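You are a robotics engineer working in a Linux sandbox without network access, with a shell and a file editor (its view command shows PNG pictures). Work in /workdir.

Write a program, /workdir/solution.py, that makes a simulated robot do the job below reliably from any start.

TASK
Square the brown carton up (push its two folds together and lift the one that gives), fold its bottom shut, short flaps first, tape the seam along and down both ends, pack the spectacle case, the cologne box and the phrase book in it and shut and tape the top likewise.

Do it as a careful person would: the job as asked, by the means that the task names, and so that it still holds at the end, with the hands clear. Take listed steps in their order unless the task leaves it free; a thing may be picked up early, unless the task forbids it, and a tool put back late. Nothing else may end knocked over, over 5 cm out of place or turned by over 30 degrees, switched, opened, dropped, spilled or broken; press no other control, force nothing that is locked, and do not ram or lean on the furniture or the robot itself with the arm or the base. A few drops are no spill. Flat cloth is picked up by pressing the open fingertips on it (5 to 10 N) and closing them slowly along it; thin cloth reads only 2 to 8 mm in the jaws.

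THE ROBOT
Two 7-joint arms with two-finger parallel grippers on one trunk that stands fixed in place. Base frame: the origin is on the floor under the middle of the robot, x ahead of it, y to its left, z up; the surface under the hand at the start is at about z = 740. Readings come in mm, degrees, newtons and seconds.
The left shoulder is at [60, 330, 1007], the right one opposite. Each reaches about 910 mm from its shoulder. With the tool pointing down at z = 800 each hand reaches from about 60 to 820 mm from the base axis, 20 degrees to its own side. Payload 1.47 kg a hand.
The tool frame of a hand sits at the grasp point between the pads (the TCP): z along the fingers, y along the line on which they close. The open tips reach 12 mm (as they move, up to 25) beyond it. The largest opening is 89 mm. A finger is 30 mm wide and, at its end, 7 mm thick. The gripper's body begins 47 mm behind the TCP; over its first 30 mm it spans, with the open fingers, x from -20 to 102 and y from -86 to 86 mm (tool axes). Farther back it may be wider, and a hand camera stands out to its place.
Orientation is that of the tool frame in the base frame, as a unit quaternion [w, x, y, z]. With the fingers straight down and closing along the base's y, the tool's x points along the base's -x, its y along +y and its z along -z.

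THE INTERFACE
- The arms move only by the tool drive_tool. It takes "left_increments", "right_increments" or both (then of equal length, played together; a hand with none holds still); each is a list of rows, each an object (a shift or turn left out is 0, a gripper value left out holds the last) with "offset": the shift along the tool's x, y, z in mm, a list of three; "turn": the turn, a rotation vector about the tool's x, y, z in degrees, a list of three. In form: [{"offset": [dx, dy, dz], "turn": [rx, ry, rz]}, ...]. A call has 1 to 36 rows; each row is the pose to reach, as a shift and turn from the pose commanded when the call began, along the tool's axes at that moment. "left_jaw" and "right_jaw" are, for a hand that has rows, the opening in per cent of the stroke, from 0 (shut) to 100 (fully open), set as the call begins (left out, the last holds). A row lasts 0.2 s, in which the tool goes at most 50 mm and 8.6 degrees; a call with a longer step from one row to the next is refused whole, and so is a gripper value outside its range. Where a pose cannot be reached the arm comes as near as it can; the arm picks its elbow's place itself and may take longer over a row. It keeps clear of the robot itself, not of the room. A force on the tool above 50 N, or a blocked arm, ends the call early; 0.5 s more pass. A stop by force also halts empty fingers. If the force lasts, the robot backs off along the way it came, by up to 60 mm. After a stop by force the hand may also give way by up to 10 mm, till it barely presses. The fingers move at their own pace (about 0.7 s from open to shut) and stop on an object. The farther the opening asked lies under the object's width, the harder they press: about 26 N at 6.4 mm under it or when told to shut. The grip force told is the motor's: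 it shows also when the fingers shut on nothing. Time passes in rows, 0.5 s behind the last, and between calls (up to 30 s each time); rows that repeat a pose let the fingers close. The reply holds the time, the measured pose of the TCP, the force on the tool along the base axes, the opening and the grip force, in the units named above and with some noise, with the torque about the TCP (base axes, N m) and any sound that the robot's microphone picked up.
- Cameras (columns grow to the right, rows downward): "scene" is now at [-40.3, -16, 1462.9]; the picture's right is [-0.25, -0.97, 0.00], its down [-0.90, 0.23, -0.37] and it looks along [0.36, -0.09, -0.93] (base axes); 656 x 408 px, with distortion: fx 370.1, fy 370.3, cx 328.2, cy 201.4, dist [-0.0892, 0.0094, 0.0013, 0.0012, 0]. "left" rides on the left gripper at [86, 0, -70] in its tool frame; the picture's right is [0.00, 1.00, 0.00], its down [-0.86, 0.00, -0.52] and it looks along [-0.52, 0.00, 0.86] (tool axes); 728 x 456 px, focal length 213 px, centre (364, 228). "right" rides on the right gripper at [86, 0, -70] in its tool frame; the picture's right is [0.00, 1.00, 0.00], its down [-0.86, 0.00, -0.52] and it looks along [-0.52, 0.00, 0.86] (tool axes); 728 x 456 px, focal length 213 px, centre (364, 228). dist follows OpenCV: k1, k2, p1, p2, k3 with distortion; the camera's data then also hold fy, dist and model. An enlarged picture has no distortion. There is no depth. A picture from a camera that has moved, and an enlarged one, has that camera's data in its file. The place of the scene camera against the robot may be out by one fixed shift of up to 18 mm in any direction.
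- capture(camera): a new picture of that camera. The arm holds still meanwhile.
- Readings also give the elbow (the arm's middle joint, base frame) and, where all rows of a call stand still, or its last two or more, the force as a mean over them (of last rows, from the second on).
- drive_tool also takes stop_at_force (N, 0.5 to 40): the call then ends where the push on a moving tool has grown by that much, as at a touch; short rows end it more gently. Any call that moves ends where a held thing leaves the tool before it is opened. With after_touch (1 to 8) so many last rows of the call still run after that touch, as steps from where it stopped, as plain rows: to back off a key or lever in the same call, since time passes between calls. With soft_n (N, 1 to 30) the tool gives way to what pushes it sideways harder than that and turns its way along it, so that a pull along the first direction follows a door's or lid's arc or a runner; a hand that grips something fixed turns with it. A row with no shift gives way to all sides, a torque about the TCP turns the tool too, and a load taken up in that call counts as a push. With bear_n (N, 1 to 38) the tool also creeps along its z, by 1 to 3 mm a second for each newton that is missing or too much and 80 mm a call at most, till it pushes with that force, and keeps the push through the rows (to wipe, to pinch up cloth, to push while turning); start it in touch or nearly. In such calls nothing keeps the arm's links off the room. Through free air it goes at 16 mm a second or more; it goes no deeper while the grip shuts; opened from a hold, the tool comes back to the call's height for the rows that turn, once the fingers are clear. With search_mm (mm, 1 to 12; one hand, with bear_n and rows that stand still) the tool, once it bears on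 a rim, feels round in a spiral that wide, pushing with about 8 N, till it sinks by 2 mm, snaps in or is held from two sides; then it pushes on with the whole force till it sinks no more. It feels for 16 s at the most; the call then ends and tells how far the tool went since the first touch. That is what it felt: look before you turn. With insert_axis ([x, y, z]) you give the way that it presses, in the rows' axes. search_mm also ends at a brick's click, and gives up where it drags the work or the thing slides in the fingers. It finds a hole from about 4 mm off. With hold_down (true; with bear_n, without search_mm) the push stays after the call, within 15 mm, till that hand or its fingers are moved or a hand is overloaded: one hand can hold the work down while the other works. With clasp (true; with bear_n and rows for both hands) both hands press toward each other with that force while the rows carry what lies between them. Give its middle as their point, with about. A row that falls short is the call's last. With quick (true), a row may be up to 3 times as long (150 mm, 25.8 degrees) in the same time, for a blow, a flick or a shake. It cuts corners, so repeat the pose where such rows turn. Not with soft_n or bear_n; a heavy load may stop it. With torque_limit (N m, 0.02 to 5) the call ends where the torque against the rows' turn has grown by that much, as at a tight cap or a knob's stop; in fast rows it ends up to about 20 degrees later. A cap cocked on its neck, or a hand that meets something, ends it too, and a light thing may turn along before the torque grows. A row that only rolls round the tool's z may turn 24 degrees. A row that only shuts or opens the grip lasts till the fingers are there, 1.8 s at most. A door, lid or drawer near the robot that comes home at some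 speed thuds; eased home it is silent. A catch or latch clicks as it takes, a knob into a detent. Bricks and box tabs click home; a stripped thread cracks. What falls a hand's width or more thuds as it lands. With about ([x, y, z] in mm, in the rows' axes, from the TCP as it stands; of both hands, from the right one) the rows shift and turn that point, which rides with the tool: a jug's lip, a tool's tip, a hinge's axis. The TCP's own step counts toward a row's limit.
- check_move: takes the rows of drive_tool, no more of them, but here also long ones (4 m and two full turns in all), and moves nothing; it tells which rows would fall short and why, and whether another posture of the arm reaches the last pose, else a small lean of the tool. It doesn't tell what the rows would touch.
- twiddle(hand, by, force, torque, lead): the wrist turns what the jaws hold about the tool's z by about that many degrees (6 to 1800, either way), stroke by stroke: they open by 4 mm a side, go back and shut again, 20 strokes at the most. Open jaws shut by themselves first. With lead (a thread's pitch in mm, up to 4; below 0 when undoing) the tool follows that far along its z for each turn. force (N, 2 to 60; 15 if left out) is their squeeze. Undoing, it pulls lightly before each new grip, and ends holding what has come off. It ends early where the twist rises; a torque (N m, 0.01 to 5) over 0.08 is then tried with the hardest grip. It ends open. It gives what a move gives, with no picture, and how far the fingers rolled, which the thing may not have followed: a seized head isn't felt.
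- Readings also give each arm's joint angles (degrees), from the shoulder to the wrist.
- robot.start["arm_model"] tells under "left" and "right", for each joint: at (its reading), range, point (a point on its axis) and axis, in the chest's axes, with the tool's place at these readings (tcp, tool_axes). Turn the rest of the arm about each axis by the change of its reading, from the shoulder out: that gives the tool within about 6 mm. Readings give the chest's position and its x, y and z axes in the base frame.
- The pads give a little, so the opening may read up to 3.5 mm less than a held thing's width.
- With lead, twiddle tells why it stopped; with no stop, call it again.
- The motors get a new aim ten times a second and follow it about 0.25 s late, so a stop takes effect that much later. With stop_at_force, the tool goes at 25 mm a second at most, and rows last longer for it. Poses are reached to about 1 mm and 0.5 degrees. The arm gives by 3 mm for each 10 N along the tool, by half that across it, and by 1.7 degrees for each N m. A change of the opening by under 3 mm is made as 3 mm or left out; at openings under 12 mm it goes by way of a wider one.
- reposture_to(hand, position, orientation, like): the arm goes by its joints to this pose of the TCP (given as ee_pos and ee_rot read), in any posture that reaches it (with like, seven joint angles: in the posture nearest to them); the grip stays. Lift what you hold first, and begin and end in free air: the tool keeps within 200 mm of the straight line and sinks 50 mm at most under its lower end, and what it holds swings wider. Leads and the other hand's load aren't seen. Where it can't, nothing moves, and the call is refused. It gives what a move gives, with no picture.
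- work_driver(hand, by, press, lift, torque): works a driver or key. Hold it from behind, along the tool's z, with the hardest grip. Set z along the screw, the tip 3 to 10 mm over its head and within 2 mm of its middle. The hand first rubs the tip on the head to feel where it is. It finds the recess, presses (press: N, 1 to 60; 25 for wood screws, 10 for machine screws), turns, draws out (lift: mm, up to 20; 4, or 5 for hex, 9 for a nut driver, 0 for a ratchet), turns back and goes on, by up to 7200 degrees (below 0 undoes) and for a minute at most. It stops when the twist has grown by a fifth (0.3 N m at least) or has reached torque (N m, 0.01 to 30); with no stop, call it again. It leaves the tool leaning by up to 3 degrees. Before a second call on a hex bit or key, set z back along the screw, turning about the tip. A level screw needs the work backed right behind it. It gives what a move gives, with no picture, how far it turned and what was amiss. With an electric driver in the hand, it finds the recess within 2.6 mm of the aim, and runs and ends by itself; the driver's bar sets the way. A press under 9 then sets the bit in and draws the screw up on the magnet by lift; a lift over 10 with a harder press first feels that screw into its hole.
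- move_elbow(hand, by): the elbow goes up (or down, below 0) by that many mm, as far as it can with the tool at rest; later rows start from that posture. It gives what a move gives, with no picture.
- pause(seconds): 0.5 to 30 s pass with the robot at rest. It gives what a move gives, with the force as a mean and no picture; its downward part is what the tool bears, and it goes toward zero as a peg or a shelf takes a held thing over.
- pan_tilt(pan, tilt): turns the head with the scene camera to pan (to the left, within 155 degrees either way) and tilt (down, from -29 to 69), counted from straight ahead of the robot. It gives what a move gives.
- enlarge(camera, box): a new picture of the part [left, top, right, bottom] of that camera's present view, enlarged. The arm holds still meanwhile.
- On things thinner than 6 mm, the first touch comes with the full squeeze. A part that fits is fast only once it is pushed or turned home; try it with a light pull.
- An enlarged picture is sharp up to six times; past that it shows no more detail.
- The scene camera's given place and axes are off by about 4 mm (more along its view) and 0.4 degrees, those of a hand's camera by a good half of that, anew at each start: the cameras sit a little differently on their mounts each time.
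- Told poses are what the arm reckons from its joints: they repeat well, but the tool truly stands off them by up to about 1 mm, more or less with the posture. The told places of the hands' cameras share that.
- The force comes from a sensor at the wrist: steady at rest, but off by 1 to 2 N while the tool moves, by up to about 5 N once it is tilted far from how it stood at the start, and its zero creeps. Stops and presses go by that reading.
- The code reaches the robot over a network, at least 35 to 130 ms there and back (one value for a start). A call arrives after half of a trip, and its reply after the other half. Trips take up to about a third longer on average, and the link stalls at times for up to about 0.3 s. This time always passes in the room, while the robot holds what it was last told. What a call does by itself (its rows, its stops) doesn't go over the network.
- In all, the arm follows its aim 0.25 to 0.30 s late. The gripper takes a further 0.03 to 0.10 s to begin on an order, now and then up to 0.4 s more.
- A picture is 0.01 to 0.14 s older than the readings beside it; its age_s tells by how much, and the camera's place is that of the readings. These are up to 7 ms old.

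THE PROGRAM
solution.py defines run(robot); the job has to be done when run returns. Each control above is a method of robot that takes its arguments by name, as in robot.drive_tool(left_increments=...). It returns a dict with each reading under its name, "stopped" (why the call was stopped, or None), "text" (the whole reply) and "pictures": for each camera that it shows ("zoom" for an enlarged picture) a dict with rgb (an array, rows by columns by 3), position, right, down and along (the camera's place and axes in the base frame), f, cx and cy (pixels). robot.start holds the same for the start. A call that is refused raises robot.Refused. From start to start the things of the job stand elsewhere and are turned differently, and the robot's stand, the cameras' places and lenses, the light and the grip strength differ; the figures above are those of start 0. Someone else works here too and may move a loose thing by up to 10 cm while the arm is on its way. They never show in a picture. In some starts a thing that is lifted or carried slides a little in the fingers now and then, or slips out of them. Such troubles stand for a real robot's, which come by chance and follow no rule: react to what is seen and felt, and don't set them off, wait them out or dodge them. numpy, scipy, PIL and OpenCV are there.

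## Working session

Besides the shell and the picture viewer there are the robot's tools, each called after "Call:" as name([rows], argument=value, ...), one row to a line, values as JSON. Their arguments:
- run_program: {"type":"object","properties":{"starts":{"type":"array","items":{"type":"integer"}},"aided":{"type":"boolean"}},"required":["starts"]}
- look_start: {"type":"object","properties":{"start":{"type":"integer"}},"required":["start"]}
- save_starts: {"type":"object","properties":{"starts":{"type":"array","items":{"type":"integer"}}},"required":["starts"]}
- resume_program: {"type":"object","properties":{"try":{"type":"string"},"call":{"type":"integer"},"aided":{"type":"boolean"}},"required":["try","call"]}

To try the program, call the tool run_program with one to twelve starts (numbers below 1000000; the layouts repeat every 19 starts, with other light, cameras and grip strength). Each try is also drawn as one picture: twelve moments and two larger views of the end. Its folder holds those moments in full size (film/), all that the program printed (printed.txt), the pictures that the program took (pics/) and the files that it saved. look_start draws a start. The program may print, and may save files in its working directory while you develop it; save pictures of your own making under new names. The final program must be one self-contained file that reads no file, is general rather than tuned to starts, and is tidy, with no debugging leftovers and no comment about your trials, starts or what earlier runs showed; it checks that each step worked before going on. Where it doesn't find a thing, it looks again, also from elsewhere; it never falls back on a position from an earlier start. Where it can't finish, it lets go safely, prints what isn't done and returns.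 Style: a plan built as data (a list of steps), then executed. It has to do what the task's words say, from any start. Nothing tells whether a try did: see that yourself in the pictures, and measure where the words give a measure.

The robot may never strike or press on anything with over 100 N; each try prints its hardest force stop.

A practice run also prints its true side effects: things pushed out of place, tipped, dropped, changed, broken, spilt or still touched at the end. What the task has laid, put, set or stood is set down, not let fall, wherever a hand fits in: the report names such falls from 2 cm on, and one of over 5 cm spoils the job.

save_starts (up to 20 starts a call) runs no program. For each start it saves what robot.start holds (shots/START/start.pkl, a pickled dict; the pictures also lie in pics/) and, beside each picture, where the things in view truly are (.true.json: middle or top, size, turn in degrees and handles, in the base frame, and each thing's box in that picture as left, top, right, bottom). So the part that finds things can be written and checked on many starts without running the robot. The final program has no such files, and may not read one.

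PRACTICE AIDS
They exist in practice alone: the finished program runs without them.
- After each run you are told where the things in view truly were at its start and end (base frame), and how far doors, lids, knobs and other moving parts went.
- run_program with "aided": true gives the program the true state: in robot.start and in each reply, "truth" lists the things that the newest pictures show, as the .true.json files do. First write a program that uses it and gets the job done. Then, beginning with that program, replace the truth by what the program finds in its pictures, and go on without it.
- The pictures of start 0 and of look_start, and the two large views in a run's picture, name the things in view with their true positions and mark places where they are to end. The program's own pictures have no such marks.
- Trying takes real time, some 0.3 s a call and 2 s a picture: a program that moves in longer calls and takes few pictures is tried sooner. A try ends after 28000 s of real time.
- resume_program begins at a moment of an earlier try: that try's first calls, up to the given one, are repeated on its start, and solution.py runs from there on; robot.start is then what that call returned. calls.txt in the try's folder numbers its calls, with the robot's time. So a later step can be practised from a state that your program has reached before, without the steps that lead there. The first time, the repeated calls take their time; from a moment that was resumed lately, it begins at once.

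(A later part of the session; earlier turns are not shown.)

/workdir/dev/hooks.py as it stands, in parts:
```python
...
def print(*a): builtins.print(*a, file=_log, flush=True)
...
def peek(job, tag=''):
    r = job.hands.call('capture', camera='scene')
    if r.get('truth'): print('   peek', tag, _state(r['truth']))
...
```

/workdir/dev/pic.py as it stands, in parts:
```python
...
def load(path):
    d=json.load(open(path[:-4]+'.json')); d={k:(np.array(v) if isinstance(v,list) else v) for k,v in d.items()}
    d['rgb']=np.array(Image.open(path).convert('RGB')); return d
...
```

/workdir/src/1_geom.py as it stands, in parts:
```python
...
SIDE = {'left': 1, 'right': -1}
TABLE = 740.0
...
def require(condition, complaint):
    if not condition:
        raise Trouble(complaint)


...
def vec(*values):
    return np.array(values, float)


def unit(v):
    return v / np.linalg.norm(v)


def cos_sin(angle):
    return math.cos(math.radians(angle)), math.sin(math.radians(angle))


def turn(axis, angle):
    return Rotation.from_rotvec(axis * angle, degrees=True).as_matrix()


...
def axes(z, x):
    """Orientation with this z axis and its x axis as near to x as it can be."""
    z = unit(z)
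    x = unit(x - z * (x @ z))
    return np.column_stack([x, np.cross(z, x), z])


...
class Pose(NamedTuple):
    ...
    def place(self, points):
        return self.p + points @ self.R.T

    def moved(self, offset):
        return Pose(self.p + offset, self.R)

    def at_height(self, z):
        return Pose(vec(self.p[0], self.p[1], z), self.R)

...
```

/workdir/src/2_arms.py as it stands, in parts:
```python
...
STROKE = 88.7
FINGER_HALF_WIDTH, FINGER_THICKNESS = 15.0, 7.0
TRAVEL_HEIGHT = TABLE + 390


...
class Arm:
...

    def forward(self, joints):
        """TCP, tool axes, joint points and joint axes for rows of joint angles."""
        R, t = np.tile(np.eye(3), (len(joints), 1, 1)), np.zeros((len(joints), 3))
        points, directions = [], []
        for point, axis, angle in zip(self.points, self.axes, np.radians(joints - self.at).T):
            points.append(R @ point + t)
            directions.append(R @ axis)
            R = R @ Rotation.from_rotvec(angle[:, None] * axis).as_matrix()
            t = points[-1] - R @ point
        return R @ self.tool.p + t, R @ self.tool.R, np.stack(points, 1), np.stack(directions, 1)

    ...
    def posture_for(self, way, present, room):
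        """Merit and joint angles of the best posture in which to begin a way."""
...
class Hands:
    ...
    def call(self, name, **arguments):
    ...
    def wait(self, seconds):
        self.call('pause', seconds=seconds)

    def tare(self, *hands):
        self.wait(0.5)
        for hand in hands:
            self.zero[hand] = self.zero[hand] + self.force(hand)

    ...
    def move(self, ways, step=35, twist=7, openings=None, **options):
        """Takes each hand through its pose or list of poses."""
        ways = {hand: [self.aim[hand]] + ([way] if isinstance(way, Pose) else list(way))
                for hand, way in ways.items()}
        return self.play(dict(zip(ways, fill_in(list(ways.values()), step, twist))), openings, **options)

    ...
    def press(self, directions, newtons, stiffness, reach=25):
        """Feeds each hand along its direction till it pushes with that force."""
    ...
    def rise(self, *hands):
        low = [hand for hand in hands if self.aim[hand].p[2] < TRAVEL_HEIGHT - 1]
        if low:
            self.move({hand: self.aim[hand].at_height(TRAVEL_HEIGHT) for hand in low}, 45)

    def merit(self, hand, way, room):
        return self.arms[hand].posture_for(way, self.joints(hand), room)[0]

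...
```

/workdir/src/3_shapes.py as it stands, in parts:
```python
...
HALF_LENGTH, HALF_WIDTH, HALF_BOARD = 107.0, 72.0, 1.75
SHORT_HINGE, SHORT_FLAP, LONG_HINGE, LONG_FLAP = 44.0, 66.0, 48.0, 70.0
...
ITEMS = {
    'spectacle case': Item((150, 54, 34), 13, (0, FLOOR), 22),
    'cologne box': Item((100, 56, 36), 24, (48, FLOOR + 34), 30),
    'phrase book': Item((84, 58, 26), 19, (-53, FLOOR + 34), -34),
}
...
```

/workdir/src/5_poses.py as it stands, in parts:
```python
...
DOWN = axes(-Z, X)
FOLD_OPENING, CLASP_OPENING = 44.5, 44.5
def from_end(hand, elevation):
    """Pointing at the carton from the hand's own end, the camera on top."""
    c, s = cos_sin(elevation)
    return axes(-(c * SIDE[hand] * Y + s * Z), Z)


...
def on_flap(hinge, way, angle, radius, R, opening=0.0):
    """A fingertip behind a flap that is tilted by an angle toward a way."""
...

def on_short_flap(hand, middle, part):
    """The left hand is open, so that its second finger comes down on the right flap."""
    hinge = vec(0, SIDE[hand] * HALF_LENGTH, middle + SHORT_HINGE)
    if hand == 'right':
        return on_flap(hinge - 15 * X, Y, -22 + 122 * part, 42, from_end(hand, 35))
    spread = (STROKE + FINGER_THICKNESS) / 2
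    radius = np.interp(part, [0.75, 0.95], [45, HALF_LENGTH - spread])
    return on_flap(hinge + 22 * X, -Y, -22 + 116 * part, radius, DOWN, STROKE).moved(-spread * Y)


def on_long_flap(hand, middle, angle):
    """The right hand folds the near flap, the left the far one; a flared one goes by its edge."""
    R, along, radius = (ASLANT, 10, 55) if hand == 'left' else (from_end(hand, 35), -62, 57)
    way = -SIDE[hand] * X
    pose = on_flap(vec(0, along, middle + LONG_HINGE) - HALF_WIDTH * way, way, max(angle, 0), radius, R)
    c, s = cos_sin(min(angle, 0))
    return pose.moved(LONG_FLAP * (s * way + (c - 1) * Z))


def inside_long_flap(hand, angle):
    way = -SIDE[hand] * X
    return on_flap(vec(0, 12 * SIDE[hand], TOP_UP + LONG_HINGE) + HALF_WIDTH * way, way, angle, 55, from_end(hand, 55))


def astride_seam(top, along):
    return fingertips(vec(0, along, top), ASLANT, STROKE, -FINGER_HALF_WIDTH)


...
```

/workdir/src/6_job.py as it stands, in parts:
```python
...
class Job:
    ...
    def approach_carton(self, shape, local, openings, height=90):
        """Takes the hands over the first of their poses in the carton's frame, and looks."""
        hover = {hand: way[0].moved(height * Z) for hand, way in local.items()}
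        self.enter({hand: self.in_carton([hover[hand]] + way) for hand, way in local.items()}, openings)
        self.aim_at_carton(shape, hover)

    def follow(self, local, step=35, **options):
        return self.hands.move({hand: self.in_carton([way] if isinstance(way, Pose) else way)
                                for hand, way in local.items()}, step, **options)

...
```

```bash
cd /workdir && cat src/6_job.py
```

```text
# ------------------------------------------------------------------ the steps

class Job:
    def __init__(self, robot):
        self.hands = Hands(robot)
        self.eyes = Eyes(self.hands)
        self.room = Room(200.0, 550.0, 120.0)
        self.things = {}
        self.carton = self.site = self.gun_home = None

    # -- helpers

    def enter(self, ways, openings):
        """Brings hands over the first poses of their ways, by way of the travel height."""
        hands = self.hands
        hands.rise(*SIDE)
        for hand, way in ways.items():
            hands.begin(hand, [way[0].at_height(TRAVEL_HEIGHT)] + way, self.room)
        hands.move({hand: way[0] for hand, way in ways.items()}, 45, openings=openings)

    def park(self, *which):
        for hand in which:
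            self.enter({hand: [Pose(vec(230, 540 * SIDE[hand], TRAVEL_HEIGHT), DOWN)]}, {hand: STROKE})

    def in_carton(self, local):
        return [self.carton @ pose for pose in local]

    def aim_at_carton(self, shape, hover):
        """Looks from the hover poses till the carton is found where the hands are aimed."""
        for _ in range(4):
            before, self.carton = self.carton, self.eyes.locate(shape, self.carton, list(hover))
            self.hands.move({hand: self.carton @ pose for hand, pose in hover.items()})
            distance, angle = before.gap(self.carton)
            if distance < 12 and angle < 5:
                return
        raise Trouble('the carton does not stay put')

    def approach_carton(self, shape, local, openings, height=90):
        """Takes the hands over the first of their poses in the carton's frame, and looks."""
        hover = {hand: way[0].moved(height * Z) for hand, way in local.items()}
        self.enter({hand: self.in_carton([hover[hand]] + way) for hand, way in local.items()}, openings)
        self.aim_at_carton(shape, hover)

    def follow(self, local, step=35, **options):
        return self.hands.move({hand: self.in_carton([way] if isinstance(way, Pose) else way)
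                                for hand, way in local.items()}, step, **options)

    def carry_carton(self, frames, step, **options):
        """Moves the carton's frame through poses, both hands riding with it."""
        grips = {hand: self.carton.inverse() @ self.hands.aim[hand] for hand in SIDE}
        rows = fill_in([[self.carton] + frames], step, 3)[0]
        touched = self.hands.move({hand: [frame @ grip for frame in rows] for hand, grip in grips.items()}, **options)
        self.carton = frames[-1]
        return touched

    def inward(self):
        return {hand: -side * self.carton.R[:, 1] for hand, side in SIDE.items()}

    # -- the carton's body

    def survey(self):
        self.park(*SIDE)
        self.carton, self.things, self.room = self.eyes.survey()
        self.gun_home = self.things['tape gun']
        self.site = choose_site(self.carton, self.things, self.room)

    def slide_flat(self):
        """Slides the flat carton to where both folds and all later steps have room."""
        hands = self.hands
        rest = {hand: fingertips(vec(0, 130 * side, 14), axes(-Z, side * Y), FOLD_OPENING) for hand, side in SIDE.items()}
        self.approach_carton('flat', {hand: [pose, self.carton.inverse() @ self.site @ pose] for hand, pose in rest.items()},
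                             dict.fromkeys(SIDE, FOLD_OPENING), 130)
        hands.tare(*SIDE)
        self.follow(rest, 20)
        hands.press(dict.fromkeys(SIDE, -Z), 8, 3.5)
        self.carry_carton([self.site], 8)
        hands.shift(dict.fromkeys(SIDE, 60 * Z), 15)

    def square_up(self):
        """Pushes the folds together, lifts the left one and bends the creases past square."""
        hands = self.hands

        def folds(*slopes, gap=0.0):
            knots = [np.linspace(a, b, 9)[1:] for a, b in zip(slopes, slopes[1:])]
            return {hand: [on_folds(hand, *pair, gap) for pair in (np.vstack(knots) if knots else slopes)] for hand in SIDE}

        beside = {hand: on_folds(hand, 0, 0, 9) for hand in SIDE}
        whole = folds((0, 0), (63, 63), (8, 72))
        self.approach_carton('flat', {hand: [beside[hand]] + whole[hand] for hand in SIDE},
                             dict.fromkeys(SIDE, FOLD_OPENING), 110)
        hands.tare(*SIDE)
        self.follow({hand: pose.moved(8 * Z) for hand, pose in beside.items()}, 20)
        self.follow(beside, 3)
        hands.press(self.inward(), 22, 3.3)
        self.carton = self.carton.moved(np.mean([hands.pose(hand).p - (self.carton @ beside[hand]).p for hand in SIDE], 0)
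                                        @ self.carton.R[:, 1] * self.carton.R[:, 1])
        hands.shift({'left': 36 * Z + 2 * self.inward()['left']}, 2)
        self.follow(folds((13, 2), (25, 8)), 6)
        span = np.linalg.norm(hands.pose('left').p - hands.pose('right').p)
        print('span', span)
        self.follow(folds((25, 8), (45, 45), (63, 63)), 10)
        hands.wait(15)
        self.follow(folds((63, 63), (45, 41), (8, 72)), 10)
        hands.shift({hand: -25 * way for hand, way in self.inward().items()}, 3)
        self.carton = self.carton @ Pose(52 * Y, np.eye(3))

    def roll(self, shape, before, after):
        """Clasps the end walls and gives the carton a quarter turn away from the robot."""
        hands = self.hands
        aloft, rolls = 160.0, sweep(-45, 45, 5)
        gap = 32 if shape == 'tube' else 18
        to_site = self.carton.inverse() @ self.site
        self.approach_carton(shape, {hand: [on_end_wall(hand, before, -45, gap)]
                                     + [to_site @ on_end_wall(hand, aloft, roll) for roll in rolls[::3]]
                                     + [to_site @ on_end_wall(hand, after, 45, 18)] for hand in SIDE},
                             dict.fromkeys(SIDE, CLASP_OPENING), 130)
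        hands.tare(*SIDE)
        self.follow({hand: on_end_wall(hand, before, -45, gap) for hand in SIDE}, 20)
        self.follow({hand: on_end_wall(hand, before, -45, -2) for hand in SIDE}, 3)
        hands.press(self.inward(), 12, 2.5)
        self.carry_carton([self.carton.moved(20 * Z), self.site.moved((aloft - before) * Z)], 10)
        axis = Pose(before * Z, np.eye(3))
        self.carton = self.carton @ axis
        self.carry_carton([self.carton @ Pose(np.zeros(3), turn(Y, 90))], 10)
        require(all(hands.force(hand) @ way < -4 for hand, way in self.inward().items()), 'the carton slipped out')
        hands.shift(dict.fromkeys(SIDE, (after + 9 - aloft) * Z), 10)
        hands.shift(dict.fromkeys(SIDE, -20 * Z), 1.5, stop_at_force=3)
        self.carton = self.site
        hands.shift({hand: -20 * way for hand, way in self.inward().items()}, 4)

    # -- the flaps

    def shut_flaps(self, shape, middle, flare):
        """Folds the short flaps, and keeps them down till a long flap lies over them."""
        hands = self.hands
        short = {hand: [on_short_flap(hand, middle, part) for part in np.linspace(0, 1, 18)] for hand in SIDE}
        long = {hand: [on_long_flap(hand, middle, angle) for angle in sweep(-flare - 5, 91, 7)] for hand in SIDE}
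        wide = {hand: long[hand][0].moved(25 * side * X) for hand, side in SIDE.items()}
        drawn = short['right'][-1].moved(vec(0, -100, 50))
        round_corner = [short['right'][-1].moved(vec(0, -25, 45)), drawn, wide['right'].moved(-90 * Y), wide['right']]
        over_the_top = [short['left'][-1].moved(110 * Z), wide['left'].at_height(middle + 190), wide['left']]
        self.approach_carton(shape, {'left': short['left'] + over_the_top + long['left'],
                                     'right': short['right'] + round_corner + long['right']},
                             {'left': STROKE, 'right': 0})
        hands.tare(*SIDE)
        self.follow({hand: way[0] for hand, way in short.items()}, 15)
        self.follow(short)
        self.follow({'right': round_corner}, 20)
        print('left holds', hands.force('left'))
        require(not self.follow({'right': long['right']}, stop_at_force=12), 'the near long flap is blocked')
        hands.press({'right': -Z}, 9, 2.5)
        self.follow({'left': over_the_top[0]}, 15)
        self.follow({'left': over_the_top[1:]}, 25, openings={'left': 0})
        require(not self.follow({'left': long['left']}, stop_at_force=12), 'the far long flap is blocked')
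        hands.press({'left': -Z}, 9, 2.5)
        hands.wait(20)
        self.follow({hand: [on_long_flap(hand, middle, angle) for angle in sweep(84, 30, 8)] for hand in SIDE})
        hands.shift(dict.fromkeys(SIDE, 60 * Z))

    def flare_flaps(self):
        """Bends the long flaps outward, so that the gripper's knuckles fit between them."""
        ways = {hand: [inside_long_flap(hand, angle) for angle in sweep(-18, 90, 7)] for hand in SIDE}
        self.approach_carton('open', ways, dict.fromkeys(SIDE, 0))
        self.follow({hand: way[0] for hand, way in ways.items()}, 15)
        self.follow(ways)
        self.follow({hand: way[:6:-1] for hand, way in ways.items()})
        self.hands.shift(dict.fromkeys(SIDE, 80 * Z))

    # -- the tape

    def take_gun(self, onward):
        hands = self.hands
        over = GRIP_IN_GUN.moved(130 * Z)
        gun = self.things['tape gun']
        self.enter({'right': [gun @ over, gun @ GRIP_IN_GUN, gun @ over] + onward}, {'right': 62})
        for _ in range(4):
            before, gun = gun, self.eyes.locate('tape gun', gun, ['right'])
            hands.move({'right': gun @ over})
            if before.gap(gun)[0] < 12:
                break
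        self.things['tape gun'] = gun
        hands.tare('right')
        hands.move({'right': gun @ GRIP_IN_GUN}, 15)
        hands.set_jaws({'right': 0})
        require(17 < hands.opening('right') < 28, "the gun's handle is not in the fingers")
        hands.holding.add('right')
        hands.move({'right': gun @ over}, 15)

    def put_gun_back(self):
        hands = self.hands
        home = self.gun_home @ GRIP_IN_GUN
        hands.move({'right': [home.moved(200 * Z), home.moved(10 * Z)]}, 25)
        hands.shift({'right': -20 * Z}, 1.5, stop_at_force=4)
        hands.holding.discard('right')
        hands.set_jaws({'right': 62})
        hands.shift({'right': 100 * Z}, 20)
        self.things['tape gun'] = self.gun_home

    def tape(self, shape, middle):
        """One strip: up the left end, along the seam, down the right end, cut on the blade."""
        hands = self.hands
        top = middle + LONG_HINGE + HALF_BOARD
        end, seam, low = HALF_LENGTH + HALF_BOARD, top + ROLLER, top - 58
        wall = end + ROLLER
        to_left_end = [taping(-190, top + 110, 65), taping(wall + 30, top + 110, 45), taping(wall + 30, top + 40, 0),
                       taping(wall + 12, low, 0)]
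        off_right_end = [taping(-wall - 40, low, 45), taping(-wall - 70, top + 60, 60)]
        self.park('left')
        self.take_gun(self.in_carton(to_left_end + [taping(end, seam, 0), taping(20, seam, 55), taping(-wall, seam, 55),
                                                    taping(-wall, low, 55)] + off_right_end))
        self.follow({'right': to_left_end[:3]}, 25)

        aside = astride_seam(top + 130, 60).moved(-170 * X)
        hover = astride_seam(top + 100, -55)
        hands.begin('left', self.in_carton([aside.at_height(TRAVEL_HEIGHT - TABLE), aside, hover, astride_seam(top, -55),
                                            astride_seam(top, 60)]), self.room)
        self.follow({'left': [aside, hover]})
        self.aim_at_carton(shape, {'left': hover})
        hands.tare(*SIDE)
        self.follow({'left': astride_seam(top + 2, -55)}, 6)
        hands.press({'left': -Z}, 18, 3.5)

        along = self.carton.R[:, 1]
        hands.heard.clear()
        self.follow({'right': to_left_end[2:] + [taping(wall, low, 0)]}, 15)
        hands.press({'right': -along}, 8, 0.8)
        hands.shift({'right': (top - 12 - low) * Z}, 4)
        print('wall 1', hands.heard)
        self.follow({'right': [taping(wall - 2, top - 2, 0), taping(end + 7, top + 8, 0), taping(end - 3, seam, 0)]}, 3)
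        hands.press({'right': -Z}, 10, 3.5)
        hands.shift({'right': -22 * along}, 4)
        print('corner', hands.heard)
        sunk = (self.carton.inverse() @ hands.aim['right']).p[2] - taping(0, seam, 0, -10 * Z).p[2]
        print('sunk', sunk)
        seam += sunk
        self.follow({'left': astride_seam(top + 40, -55)}, 10)
        self.follow({'left': aside})
        self.follow({'right': [taping(place, seam, np.interp(place, [-20, 80], [55, 0]), -9 * Z)
                               for place in sweep(80, -80, 5)]}, 12)
        print('seam', hands.heard)
        self.follow({'left': [astride_seam(top + 50, 62), astride_seam(top + 15, 62)]})
        self.follow({'left': astride_seam(top + 1, 62)}, 4)
        hands.press({'left': -Z}, 16, 3.5)
        self.follow({'right': [taping(-end + 4, seam, 55, -9 * Z), taping(-end - 7, top + 8, 55), taping(-wall, top - 8, 55)]}, 4)
        print('corner 2', hands.heard)
        hands.press({'right': along}, 8, 0.9)
        hands.shift({'right': (low - top + 8) * Z}, 4)
        print('wall 2', hands.heard)
        self.follow({'right': [taping(-wall, low, lean, 4 * Y) for lean in sweep(55, 36, 2)]})
        print('cut', hands.heard)
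        self.follow({'right': off_right_end}, 15)
        self.follow({'left': astride_seam(top + 40, 62)}, 10)
        self.follow({'left': aside})
        self.put_gun_back()

    # -- packing

    def pack(self, name):
        hands, item = self.hands, ITEMS[name]
        _, width, height = item.size
        camera = -math.copysign(1, item.hand_at)
        grip = fingertips(vec(camera * (item.hand_at - item.seat[0]), 0, height - item.depth), DOWN, width)
        seated = Pose(vec(0, *item.seat), turn(Z, 90 * camera)) @ grip
        above = seated.at_height(245)

        def way(thing):
            return [(thing @ grip).at_height(TRAVEL_HEIGHT), thing @ grip, (thing @ grip).at_height(TABLE + 245),
                    self.carton @ above, self.carton @ seated]

        self.park('right')
        hands.rise('left')
        thing = max((self.things[name] @ Pose(np.zeros(3), turn(Z, yaw)) for yaw in (0, 180)),
                    key=lambda thing: hands.merit('left', way(thing), self.room))
        over = grip.moved(110 * Z)
        self.enter({'left': [thing @ over] + way(thing)[1:]}, {'left': width + 18})
        for _ in range(4):
            before, thing = thing, self.eyes.locate(name, thing, ['left'])
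            hands.move({'left': thing @ over})
            if before.gap(thing)[0] < 12:
                break
        self.things[name] = thing
        hands.move({'left': thing @ grip}, 15)
        hands.set_jaws({'left': width - 7})
        print('width', hands.opening('left'))
        require(abs(hands.opening('left') - width) < 5, f'the {name} is not in the fingers')
        hands.holding.add('left')
        hands.move({'left': way(thing)[2:4]}, 22)
        self.aim_at_carton('flared', {'left': above})
        self.follow({'left': seated.moved(16 * Z)}, 15)
        self.follow({'left': seated.moved(-5 * Z)}, 1.5, stop_at_force=4)
        print('seated at', (self.carton.inverse() @ hands.pose('left')).p - seated.p)
        hands.shift({'left': 2 * Z})
        hands.holding.discard('left')
        hands.set_jaws({'left': width + 7})
        self.follow({'left': above}, 15)

    def finish(self):
        self.park(*SIDE)


PLAN = [
    ('find the things', Job.survey),
    ('slide the flat carton clear', Job.slide_flat),
    ('square the carton up', Job.square_up),
    ('stand it bottom up', Job.roll, 'tube', LYING, BOTTOM_UP),
    ('fold the bottom shut', Job.shut_flaps, 'upended', BOTTOM_UP, 0),
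    ('tape the bottom', Job.tape, 'bottom folded', BOTTOM_UP),
    ('lay it on its side', Job.roll, 'bottom taped', BOTTOM_UP, LYING),
    ('stand it top up', Job.roll, 'on its side', LYING, TOP_UP),
    ('spread the top flaps', Job.flare_flaps),
    *[(f'pack the {name}', Job.pack, name) for name in ITEMS],
    ('fold the top shut', Job.shut_flaps, 'flared', TOP_UP, 45),
    ('tape the top', Job.tape, 'top folded', TOP_UP),
    ('take the hands clear', Job.finish),
]


def run(robot):
    job = Job(robot)
    for number, (title, step, *arguments) in enumerate(PLAN):
        try:
            step(job, *arguments)
        except Trouble as trouble:
            print(f'Could not {title}: {trouble}.')
            print('Not done: ' + '; '.join(entry[0] for entry in PLAN[number:]) + '.')
            return
```

```bash
cd /workdir && cat dev/build dev/hooks.py dev/truth_eyes.py dev/r dev/pic.py
```

```text
#!/usr/bin/env python3
"""build [final] [truth] [v|vv] [from=RUN:STEP] [to=STEP] [extra=file]"""
import sys,glob,json,pickle,os
os.chdir('/workdir'); A=dict((a.split('=')+[1])[:2] for a in sys.argv[1:])
parts=sorted(glob.glob('src/*.py'))
s=''.join(open(p).read() for p in parts)
if 'truth' in A: s+=open('dev/truth_eyes.py').read()
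if 'final' not in A:
    s+=open('dev/hooks.py').read()
    if 'v' in A or 'vv' in A: s+='VERBOSE = %d\n'%(2 if 'vv' in A else 1)
    first,state,model=0,None,None
    if 'from' in A:
        run,first=map(int,A['from'].split(':')); d=glob.glob(f'runs/{run:03d}_*')[0]; state=json.load(open(f'{d}/state{first}.json'))
        st=pickle.load(open('shots/%d/start.pkl'%(int(d.split('start')[1])%19),'rb')); model={k:st[k] for k in('arm_model','chest position','chest axes')}
        print('resume',os.path.basename(d),state['n'])
    s+=f"resume({first}, {int(A.get('to',99))}, {state!r}, {model!r})\n"
    if 'extra' in A: s+=open(A['extra']).read()
open('solution.py','w').write(s); compile(s,'solution.py','exec')

# ======================= dev hooks
import builtins, json, time, traceback, pickle
_log = open('log.txt', 'w'); np.set_printoptions(precision=1, suppress=True, linewidth=170)
def print(*a): builtins.print(*a, file=_log, flush=True)
_call = Hands.call; _truth = open('truth.jsonl', 'w'); Hands.n = 0; VERBOSE = False
def _state(t):
    t = {x['name'].replace('brown carton ', ''): x for x in t}; g = lambda n: str(int(t[n]['now'])) if n in t else '?'; W = ('left', 'right', 'front', 'back')
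    c = t.get('brown carton')
    return f"wall {g('left wall')} {g('right wall')} B " + ' '.join(g(w + ' bottom flap') for w in W) + ' T ' + ' '.join(g(w + ' top flap') for w in W) + (f" {[int(v) for v in c['centre']]} {c['yaw']:.0f} {c['tilt']}" if c else '')
def _logged(self, name, **k):
    r = _call(self, name, **k); Hands.n += 1
    for l in r['text'].split('\n'):
        key = l.split(':')[0]
        if not (key.startswith(('left_', 'right_', 'chest', 'head p', 'time', 'taken', 'stops so far', 'hardest press')) or 'joints allow' in key or 'cy of its own' in l or 'as was asked' in l or l in ('heard: rip', 'heard: snap') or 'tool changed' in l) and l.strip(): print(f'   {Hands.n} >>', l[:170])
    if r.get('truth') and name in ('capture', 'enlarge'): _truth.write(json.dumps({'n': Hands.n, 'time': r.get('time'), 'truth': r['truth']}) + '\n'); _truth.flush()
    if name == 'reposture_to': print(f"   {Hands.n} {k['hand'][0]} q", np.array(r[k['hand'] + '_joint angles']).astype(int), *(['like', np.array(k['like']).astype(int)] if np.abs(np.array(r[k['hand'] + '_joint angles']) - k['like']).max() > 10 else []), f'merit {Arm.last:.0f}')
    if VERBOSE and name == 'drive_tool':
        for h in SIDE:
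            if h + '_increments' in k: print(f'   {Hands.n} {h[0]}', self.pose(h).p, 'F', self.force(h), 'w', self.opening(h), *([self.joints(h).astype(int)] if VERBOSE > 1 else []))
    return r
Hands.call = _logged
_pf = Arm.posture_for
def _pf2(self, *a):
    r = _pf(self, *a); Arm.last = r[0]; return r
Arm.posture_for = _pf2
def peek(job, tag=''):
    r = job.hands.call('capture', camera='scene')
    if r.get('truth'): print('   peek', tag, _state(r['truth']))
def _wrap(i, title, step):
    def f(job, *a):
        print(f'== {i} {title} call {Hands.n} t {job.hands.reply["time"]:.0f}')
        pickle.dump({k: v for k, v in vars(job).items() if k not in ('hands', 'eyes')} | {'aim': job.hands.aim}, open(f'state{i}.pkl', 'wb')) if False else None
        json.dump({'n': Hands.n, 'things': {n: [*p.p[:2], p.yaw] for n, p in job.things.items()}, 'room': list(map(float, job.room)), **{k: [*getattr(job, k).p[:2], getattr(job, k).yaw] for k in ('carton', 'site', 'gun_home') if getattr(job, k) is not None}}, open(f'state{i}.json', 'w'))
        try: step(job, *a)
        except Trouble: print('   at', [f'{f.name}:{f.lineno}' for f in traceback.extract_tb(__import__('sys').exc_info()[2])][1:]); raise
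        finally: peek(job)
    return f
PLAN = [(t, _wrap(i, t, s), *a) for i, (t, s, *a) in enumerate(PLAN)]
def resume(first, last, state, model):
    global PLAN
    PLAN = PLAN[first:last]; init = Job.__init__
    def f(self, robot):
        robot.start = {**robot.start, **model} if state else robot.start
        if 'left_ee_pos' not in robot.start: robot.start = {**robot.start, **robot.pause(seconds=.5)}
        init(self, robot)
        if state:
            Hands.n = state['n']; self.things = {n: on_table(*v) for n, v in state['things'].items()}; self.room = Room(*state['room'])
            for k in ('carton', 'site', 'gun_home'): setattr(self, k, on_table(*state[k]))
    Job.__init__ = f

class Eyes:
    """dev: true state"""
    def __init__(self, hands): self.hands = hands; self.T = {}
    def grab(self, cam):
        r = self.hands.call('capture', camera=cam); t = {t['name'].replace('brown carton ', ''): t for t in r['truth']}; self.T.update(t); return t
    def thing(self, name, t):
        t = t['red tape gun' if name == 'tape gun' else name]
        if name == 'tape gun': return on_table(*t['centre'][:2], t['yaw']) @ Pose(vec(141.5, -50.2, 0), np.eye(3))
        return on_table(*t['centre'][:2], t['yaw'] + (90 if t['size'][0] < t['size'][1] else 0))
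    def carton(self, shape, t, guess):
        g = lambda n: np.array(t[n]['centre'])
        if 'brown carton' in t: yaw = t['brown carton']['yaw'] + 90
        else:
            a = next(t[n]['axis'] for n in t if n.startswith(('front', 'back')) and 'flap' in n); yaw = math.degrees(math.atan2(-a[0], a[1])); yaw = (yaw + 90) % 180 - 90
        R = turn(Z, yaw)
        if shape == 'flat': c = g('brown carton') - 70 * R[:, 1] if 'brown carton' in t else g('back wall') + 70 * R[:, 1]
        elif 'left wall' in t and 'right wall' in t: c = (g('left wall') + g('right wall')) / 2
        elif 'brown carton' in t and 'back wall' in t: c = (g('brown carton') + g('back wall')) / 2
        else:
            n = next(n for n in ('left wall', 'right wall', 'back wall', 'brown carton') if n in t); c = g(n); d = guess.inverse().place(c)
            c = c - (R[:, 1] * 107 * np.sign(d[1]) if n in ('left wall', 'right wall') else R[:, 0] * 72 * np.sign(d[0]) * (shape not in ('tube', 'on its side')))
        return on_table(*c[:2], yaw)
    def survey(self):
        self.hands.call('pan_tilt', pan=-22, tilt=56); t = self.grab('scene')
        things = {n: self.thing(n, t) for n in list(ITEMS) + ['tape gun']}
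        leaf = t.get('carton leaflet'); back = leaf['centre'][0] - 95 - 210 * abs(cos_sin(leaf['yaw'])[0]) if leaf else 650
        return self.carton('flat', t, None), things, Room(250, back, 330)
    def locate(self, shape, guess, cams):
        t = {}
        for cam in cams + ['scene']: t.update(self.grab(cam))
        if shape in ITEMS or shape == 'tape gun':
            p = self.thing(shape, t)
            return p if shape == 'tape gun' or p.gap(guess)[1] < 90 else p @ Pose(np.zeros(3), turn(Z, 180))
        return self.carton(shape, t, guess)

def choose_site(flat, things, room):
    pts = []
    for n, p in things.items():
        if n == 'tape gun': loc = [(-103 + 54 * cos_sin(a)[0], 59 + 54 * cos_sin(a)[1], 0) for a in range(0, 360, 20)] + [(u, 44, 0) for u in range(-294, 0, 20)]
        else: l, w, _ = ITEMS[n].size; loc = [(a * l / 2, b * w / 2, 0) for a in np.linspace(-1, 1, 7) for b in (-1, 1)]
        pts.append(p.place(np.array(loc, float)))
    pts = np.vstack(pts); x = min(405, room.back - 135)
    def merit(y):
        d = np.abs(pts[:, :2] - [x, y]); c = min(np.max(d - [118, 177], 1).min(), np.max(d - [90, 225], 1).min())
        return min(c, 40) - 0.05 * abs(y + 230)
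    return on_table(x, max(range(-340, -60, 5), key=merit))
#!/bin/bash
# r [cols w sel...] : log + sheet of newest run
cd /workdir; d=$(ls -d runs/* | tail -1); n=$(basename $d | cut -d_ -f1); date +%T; echo $d
f=$(find $d -name log.txt | head -1); cat $f | cut -c1-220
rm -f /tmp/s.png; [ $# -gt 0 ] && python3 2>/dev/null dev/pic.py $((10#$n)) "$@" >/dev/null
true
import json, numpy as np, cv2
from PIL import Image
def load(path):
    d=json.load(open(path[:-4]+'.json')); d={k:(np.array(v) if isinstance(v,list) else v) for k,v in d.items()}
    d['rgb']=np.array(Image.open(path).convert('RGB')); return d
def ray(c,uv):
    uv=np.atleast_2d(np.asarray(uv,float)); fy=c.get('fy',c['f'])
    if 'dist' in c and c['dist'] is not None:
        K=np.array([[c['f'],0,c['cx']],[0,fy,c['cy']],[0,0,1.]])
        xy=cv2.undistortPoints(uv[:,None,:],K,np.asarray(c['dist'],float))[:,0]
    else: xy=(uv-[c['cx'],c['cy']])/[c['f'],fy]
    return xy[:,:1]*c['right']+xy[:,1:]*c['down']+c['along']
def onz(c,uv,z):
    d=ray(c,uv); return c['position']+d*((z-c['position'][2])/d[:,2:])
def proj(c,P):
    Q=np.atleast_2d(P)-c['position']; z=Q@c['along']; x=Q@c['right']/z; y=Q@c['down']/z
    if 'dist' in c and c['dist'] is not None:
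        k1,k2,p1,p2,k3=c['dist']; r2=x*x+y*y; g=1+k1*r2+k2*r2*r2+k3*r2**3
        x,y=x*g+2*p1*x*y+p2*(r2+2*x*x), y*g+p1*(r2+2*y*y)+2*p2*x*y
    return np.c_[x*c['f']+c['cx'],y*c.get('fy',c['f'])+c['cy']]
def tri(obs):
    A=np.zeros((3,3)); b=np.zeros(3)
    for c,uv in obs:
        d=ray(c,uv)[0]; d/=np.linalg.norm(d); M=np.eye(3)-np.outer(d,d); A+=M; b+=M@c['position']
    return np.linalg.solve(A,b)
def sheet(paths,out,cols=3,w=600):
    ims=[]
    for p in paths:
        im=np.array(Image.open(p).convert('RGB')); im=cv2.resize(im,(w,int(w*456/728)),interpolation=cv2.INTER_AREA)
        cv2.putText(im,p.split('/')[-1][:-4],(4,14),0,0.5,(255,255,0),1); ims.append(im)
    while len(ims)%cols: ims.append(ims[0]*0)
    Image.fromarray(np.vstack([np.hstack(ims[i:i+cols]) for i in range(0,len(ims),cols)])).save(out)
if __name__=='__main__':
    import sys,glob
    run=sys.argv[1]; run=glob.glob(f'/workdir/runs/{int(run):03d}_*')[0]
    cols=int(sys.argv[2]); w=int(sys.argv[3])
    ps=sorted(glob.glob(run+'/pics/*.png'))
    sel=sys.argv[4:]
    def ok(p):
        n=p.split('/')[-1]; k=int(n.split('_')[0])
        if not sel: return k>0
        kinds=[s for s in sel if s.isalpha()]; rs=[s for s in sel if not s.isalpha()]
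        if kinds and not any(s in n for s in kinds): return False
        if not rs: return k>0
        return any((int(s.split('-')[0])<=k<=int(s.split('-')[-1])) for s in rs)
    ps=[p for p in ps if ok(p)]; print(len(ps),[p.split('/')[-1][:-4] for p in ps])
    sheet(ps,'/tmp/s.png',cols,w)
```

View /workdir/start0/pics/000_scene.png

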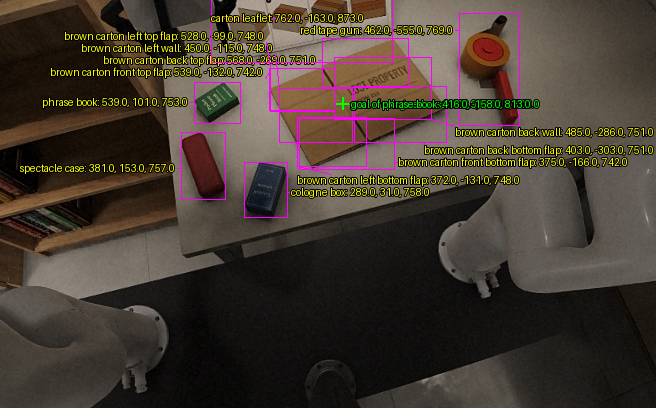

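```bash
cd /workdir && ls runs | tail -5 && ls runs/029* runs/029*/* | head -60 && cat runs/029*/*/log.txt 2>/dev/null | head -40; cat runs/029*/log.txt | head -40
```

```text
025_start1
026_start1
027_start1
028_start1
029_start0
runs/029_start0/calls.txt
runs/029_start0/film.png
runs/029_start0/log.txt
runs/029_start0/printed.txt
runs/029_start0/solution.py
runs/029_start0/state0.json
runs/029_start0/state1.json
runs/029_start0/state2.json
runs/029_start0/state3.json
runs/029_start0/state4.json
runs/029_start0/truth.jsonl

runs/029_start0:
calls.txt
film
film.png
log.txt
pics
printed.txt
solution.py
state0.json
state1.json
state2.json
state3.json
state4.json
truth.jsonl

runs/029_start0/film:
00_0s.png
01_10s.png
02_20s.png
03_36s.png
04_43s.png
05_50s.png
06_63s.png
07_90s.png
08_99s.png
09_113s.png
10_126s.png
11_133s.png

runs/029_start0/pics:
000_left.json
000_left.png
000_right.json
000_right.png
000_scene.json
000_scene.png
008_scene.json
008_scene.png
009_scene.json
009_scene.png
014_left.json
014_left.png
015_right.json
015_right.png
016_scene.json
016_scene.png
031_scene.json
031_scene.png
== 0 find the things call 0 t 0
   1 l [ 384.3   75.7 1129.4] F [ 0.1  0.1 -0.3] w 88.9
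   1 r [ 442.2 -311.1 1130.7] F [ 0.4  0.3 -0.4] w 88.9
   2 l q [-42 -38  -5 123  -3  94 -46] merit 25
   3 l [ 230.   539.9 1129.7] F [-0.2  0.1  0. ] w 88.9
   4 r q [  6 -50 -30 121 -23 103 -19] merit 25
   5 r [ 230.3 -539.6 1130. ] F [0. 0. 0.] w 88.9
   peek  wall ? ? B ? ? ? ? T ? ? ? ? [457, -149, 742] -78 0
== 1 slide the flat carton clear call 8 t 10
   9 l q [ 58  23 -16  59   6  97 146] merit 21
   10 r q [ 87 -29 -66  95 -26  95  98] merit 24
   11 l [443.7 -90.3 906.9] F [ 0.1  0.1 -0.1] w 44.5
   11 r [ 498.7 -344.9  907.4] F [0.1 0.  0. ] w 44.5
   15 l [443.9 -90.5 907.5] F [ 0.1  0.1 -0.2] w 44.5
   15 r [ 498.7 -344.7  907.4] F [ 0.2 -0.1 -0.2] w 44.5
   17 l [444.9 -90.2 777.8] F [-0.1  0.1 -0.1] w 44.5
   17 r [ 498.7 -344.6  777.6] F [ 0.   0.  -0.1] w 44.5
   18 l [445.  -90.3 775.4] F [-0.2  0.   0.3] w 44.5
   18 r [ 498.5 -344.8  775.5] F [0.1 0.2 0.7] w 44.5
   19 l [444.9 -90.4 774.2] F [-0.3  0.2  2.7] w 44.5
   19 r [ 498.7 -344.7  774.9] F [-1.1 -0.4  5.1] w 44.9
   20 l [445.  -90.6 773.8] F [-0.8  0.7  4.3] w 44.5
   20 r [ 499.  -344.6  775.1] F [-1.9 -1.   7.7] w 45.2
   21 l [445.  -90.3 773.1] F [-1.1  1.1  5. ] w 44.5
   21 r [ 499.2 -344.5  775.4] F [-1.8 -1.   8.4] w 45.2
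   22 l [445.2 -90.3 772.9] F [-1.3  1.6  5.9] w 44.5
   22 r [ 499.2 -344.3  775.7] F [-1.7 -0.9  8.3] w 45.2
   23 l [445.1 -90.2 772.9] F [-0.6  1.2  7. ] w 44.5
   23 r [ 499.3 -344.3  775.7] F [-1.5 -1.   8.3] w 45.2
   24 l [ 407.8 -129.7  772.8] F [2.  0.9 5. ] w 44.9
   24 r [ 407.2 -389.9  775.6] F [1.5 1.8 7.3] w 45.2
   25 l [ 405.1 -129.9  828.8] F [-0.2  0.1  0.2] w 44.5
   25 r [ 404.6 -389.8  832.9] F [ 0.2  0.  -0.4] w 44.5
   peek  wall 2 2 B 0 0 0 0 T 0 0 0 0 [416, -188, 742] -88 0
== 2 square the carton up call 26 t 36
   27 l [ 404.6 -130.1 1129.1] F [-0.1  0.  -0.5] w 44.5
   27 r [ 405.1 -390.1 1130.5] F [ 0.4 -0.2  0. ] w 44.5
   28 l q [ 61  11 -15  76   3  92 136] merit 29
   29 r q [ 52 -37 -47 108 -27  98  97] merit 29
   30 l [404.7 -60.8 876.1] F [-0.3 -0.3  0.7] w 44.5
```

```bash
cd /workdir && cat > dev/layouts.py <<'EOF'
import json,glob,sys,numpy as np
sys.path.insert(0,'dev')
src=''.join(open(p).read() for p in sorted(glob.glob('/workdir/src/[1235]*.py')))
exec(src)
def truth(k):
    t={}
    for f in glob.glob(f'/workdir/shots/{k}/pics/*.true.json'):
        d=json.load(open(f)); d=d if isinstance(d,list) else d.get('things',d)
        for x in d: t[x['name'].replace('brown carton ','')]=x
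    return t
if __name__=='__main__':
  for k in range(19):
    t=truth(k); s=f'{k:2d} '
    c=t['brown carton']; R=turn(Z,c['yaw']+90); p=np.array(c['centre'])-70*R[:,1]
    s+=f"flat {p[0]:.0f},{p[1]:.0f},{c['yaw']+90:.0f} | "
    for n in list(ITEMS)+['red tape gun','carton leaflet']:
        if n in t: x=t[n]; s+=f"{n.split()[-1][:4]} {x['centre'][0]:.0f},{x['centre'][1]:.0f},{(x['yaw']+(90 if n in ITEMS and x['size'][0]<x['size'][1] else 0)+90)%180-90:.0f} | "
    print(s)
EOF
python3 dev/layouts.py; cat dev/topview.py
```

```text
 0 flat 472,-217,12 | case 381,153,11 | box 289,31,-28 | book 539,101,-65 | gun 462,-555,-14 | leaf 762,-163,-89 | 
 1 flat 390,-110,0 | case 370,235,-2 | box 584,142,-10 | book 579,252,-23 | gun 464,-446,10 | leaf 759,-110,-90 | 
 2 flat 456,-319,-2 | case 412,34,0 | box 402,-61,4 | book 602,9,63 | gun 587,-620,-5 | leaf 799,-283,-84 | 
 3 flat 364,-226,-12 | case 364,185,-34 | box 506,60,-8 | book 618,166,-67 | gun 445,-539,15 | leaf 765,-123,-85 | 
 4 flat 456,-321,13 | case 382,56,19 | box 426,-73,-9 | book 561,-3,1 | gun 481,-596,34 | leaf 775,-338,-89 | 
 5 flat 463,-231,-12 | case 456,157,7 | box 421,33,-72 | book 576,36,-49 | 
 6 flat 524,-271,1 | case 407,57,-14 | box 552,103,62 | book 676,-10,-65 | gun 537,-630,36 | 
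 7 flat 441,-254,28 | case 301,98,18 | box 316,-11,-13 | book 562,38,-41 | leaf 749,-188,-88 | 
 8 flat 394,-203,9 | case 286,146,19 | box 453,92,-34 | book 572,122,84 | 
 9 flat 427,-226,16 | case 601,173,6 | box 392,52,-84 | book 548,58,78 | gun 541,-501,9 | 
10 flat 472,-159,13 | case 367,142,-76 | box 497,94,15 | book 633,129,74 | gun 523,-539,-14 | leaf 788,-73,89 | 
11 flat 559,-253,-14 | case 409,49,21 | box 612,78,-66 | book 738,97,83 | 
12 flat 472,-175,-20 | case 352,152,-3 | box 543,79,-29 | book 685,155,-7 | gun 534,-479,34 | leaf 826,-128,-89 | 
13 flat 518,-199,3 | case 381,82,38 | box 624,48,19 | book 637,174,-6 | gun 488,-467,-6 | leaf 767,-259,-89 | 
import sys,json,numpy as np,cv2
sys.path.insert(0,'/workdir/dev')
from pic import *
def top(c,z=740,x=(100,1000),y=(-900,600),s=3.):
    xs=np.arange(x[1],x[0],-s); ys=np.arange(y[1],y[0],-s)
    P=np.stack(np.broadcast_arrays(xs[:,None],ys[None,:],z*1.),-1)
    uv=proj(c,P.reshape(-1,3)).reshape(*P.shape[:2],2).astype(np.float32)
    return cv2.remap(c['rgb'],uv[...,0],uv[...,1],cv2.INTER_LINEAR)
if __name__=='__main__':
    ims=[]
    for k in range(19):
        c=load(f'/workdir/shots/{k}/pics/000_scene.png'); im=top(c,s=3.4)
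        im=np.clip(im*(110/np.percentile(im,80)),0,255).astype(np.uint8).copy()
        px=lambda p:(int((600-p[1])/3.4),int((1000-p[0])/3.4))
        T={}
        for cam in('scene','left','right'):
            T.update({t['name']:t for t in json.load(open(f'/workdir/shots/{k}/pics/000_{cam}.true.json'))['things']})
        for n,t in T.items():
            if 'size' in t and 'centre' in t and n!='brown carton':
                a=np.radians(t['yaw']); R=np.array([[np.cos(a),-np.sin(a)],[np.sin(a),np.cos(a)]])
                P=np.array([[1,1],[1,-1],[-1,-1],[-1,1]])*t['size'][:2]/2@R.T+t['centre'][:2]
                cv2.polylines(im,[np.array([px(p) for p in P])],True,(0,255,255),1)
        for xx in (200,400,600,800):
            for yy in range(-800,601,200): cv2.circle(im,px((xx,yy)),1,(255,255,0) if yy else (255,0,0),-1)
        cv2.putText(im,str(k),(4,14),0,.5,(255,255,0),1); ims.append(im)
    ims.append(ims[0]*0)
    Image.fromarray(np.vstack([np.hstack(ims[i:i+4]) for i in range(0,20,4)])).save('/tmp/s.png')Traceback (most recent call last):
  File "/workdir/dev/layouts.py", line 14, in <module>
    c=t['brown carton']; R=turn(Z,c['yaw']+90); p=np.array(c['centre'])-70*R[:,1]
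      ~^^^^^^^^^^^^^^^^
KeyError: 'brown carton'
```

```bash
cd /workdir && python3 - <<'EOF'
import re
def sub(path,a,b,n=1):
    s=open(path).read(); assert a in s,(path,a); open(path,'w').write(s.replace(a,b) if n==0 else s.replace(a,b,n))
sub('src/2_arms.py','''    def forward(self, joints):''','''    def aloft(self, pose):
        """The pose at travel height, drawn in as far as the arm's length asks."""
        pose = pose.at_height(TRAVEL_HEIGHT)
        out = pose.place(-WRIST_TO_TCP * Z) - self.points[1]
        excess = np.linalg.norm(out[:2]) - math.sqrt(EASY_REACH ** 2 - out[2] ** 2)
        return pose.moved(-max(excess, 0) * unit(out * (X + Y)))

    def forward(self, joints):''')
sub('src/2_arms.py','TRAVEL_HEIGHT = TABLE + 390\n','WRIST_TO_TCP, EASY_REACH = 247.0, 635.0\nTRAVEL_HEIGHT = TABLE + 390\n')
sub('src/2_arms.py','self.move({hand: self.aim[hand].at_height(TRAVEL_HEIGHT) for hand in low}, 45)','self.move({hand: self.arms[hand].aloft(self.aim[hand]) for hand in low}, 45)')
s=open('src/2_arms.py').read(); i=s.index('    def merit(self, hand, way, room):')
s=s[:i]+'''    def posture_for(self, hand, way, room):
        arm = self.arms[hand]
        return arm.posture_for([arm.aloft(way[0])] + way, self.joints(hand), room)

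    def begin(self, hand, way, room):
        """Brings a hand high over the first pose of a way, in a posture that suits all of it."""
        joints = self.posture_for(hand, way, room)[1]
        require(joints is not None, f'the {hand} hand cannot get there')
        entry = self.arms[hand].aloft(way[0])
        x, y, z, w = Rotation.from_matrix(entry.R).as_quat().tolist()
        reply = self.call('reposture_to', hand=hand, position=entry.p.tolist(), orientation=[w, x, y, z],
                          like=joints.tolist())
        self.aim[hand] = self.pose(hand) if reply['stopped'] else entry
        require(not reply['stopped'], reply['stopped'])
'''
open('src/2_arms.py','w').write(s)

s=open('src/5_poses.py').read()
i=s.index('def on_short_flap'); j=s.index('def inside_long_flap')
s=s[:i]+'''def on_short_flap(hand, middle, part):
    """The right hand is open, so that its second finger comes down on the left flap."""
    hinge = vec(0, SIDE[hand] * HALF_LENGTH, middle + SHORT_HINGE)
    if hand == 'left':
        return on_flap(hinge - 15 * X, -Y, -22 + 122 * part, 42, from_end(hand, 35))
    spread = (STROKE + FINGER_THICKNESS) / 2
    radius = np.interp(part, [0.75, 0.95], [45, HALF_LENGTH - spread])
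    return on_flap(hinge + 22 * X, Y, -22 + 116 * part, radius, DOWN, STROKE).moved(spread * Y)


def on_long_flap(hand, middle, angle):
    """The left hand folds the near flap, the right the far one; a flared one goes by its edge."""
    elevation, along = (35, 62) if hand == 'left' else (55, -30)
    way = SIDE[hand] * X
    pose = on_flap(vec(0, along, middle + LONG_HINGE) - HALF_WIDTH * way, way, max(angle, 0), 55, from_end(hand, elevation))
    c, s = cos_sin(min(angle, 0))
    return pose.moved(LONG_FLAP * (s * way + (c - 1) * Z))


'''+s[j:]
open('src/5_poses.py','w').write(s)

J='src/6_job.py'
sub(J,'hands.begin(hand, [way[0].at_height(TRAVEL_HEIGHT)] + way, self.room)','hands.begin(hand, way, self.room)')
sub(J,'axes(-Z, side * Y), FOLD_OPENING) for hand, side in SIDE.items()}','from_end(hand, 65), FOLD_OPENING, -FINGER_HALF_WIDTH)\n                for hand, side in SIDE.items()}')
s=open(J).read(); i=s.index("        wide = {hand: long"); j=s.index("        hands.wait(20)")
s=s[:i]+'''        wide = {hand: long[hand][0].moved(-25 * side * X) for hand, side in SIDE.items()}
        round_corner = [short['left'][-1].moved(vec(0, 25, 45)), short['left'][-1].moved(vec(0, 100, 50)),
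                        wide['left'].moved(90 * Y), wide['left']]
        over_the_top = [short['right'][-1].moved(110 * Z), wide['right'].at_height(middle + 190), wide['right']]
        self.approach_carton(shape, {'left': short['left'] + round_corner + long['left'],
                                     'right': short['right'] + over_the_top + long['right']},
                             {'left': 0, 'right': STROKE})
        hands.tare(*SIDE)
        self.follow({hand: way[0] for hand, way in short.items()}, 15)
        self.follow(short)
        peek(self, 'short')
        self.follow({'left': round_corner}, 20)
        peek(self, 'held')
        require(not self.follow({'left': long['left']}, stop_at_force=12), 'the near long flap is blocked')
        hands.press({'left': -Z}, 9, 2.5)
        peek(self, 'near')
        self.follow({'right': over_the_top[0]}, 15)
        self.follow({'right': over_the_top[1:]}, 25, openings={'right': 0})
        peek(self, 'over')
        require(not self.follow({'right': long['right']}, stop_at_force=12), 'the far long flap is blocked')
        hands.press({'right': -Z}, 9, 2.5)
        peek(self, 'far')
'''+s[j:]
s=s.replace("[aside.at_height(TRAVEL_HEIGHT - TABLE), aside, hover, astride_seam(top, -55),\n                                            astride_seam(top, 60)]","[aside, hover, astride_seam(top, -55), astride_seam(top, 60)]")
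s=s.replace("key=lambda thing: hands.merit('left', way(thing), self.room))","key=lambda thing: hands.posture_for('left', way(thing), self.room)[0])")
open(J,'w').write(s)
EOF
dev/build truth v from=29:4 to=5
```

```text
resume 029_start0 73
```

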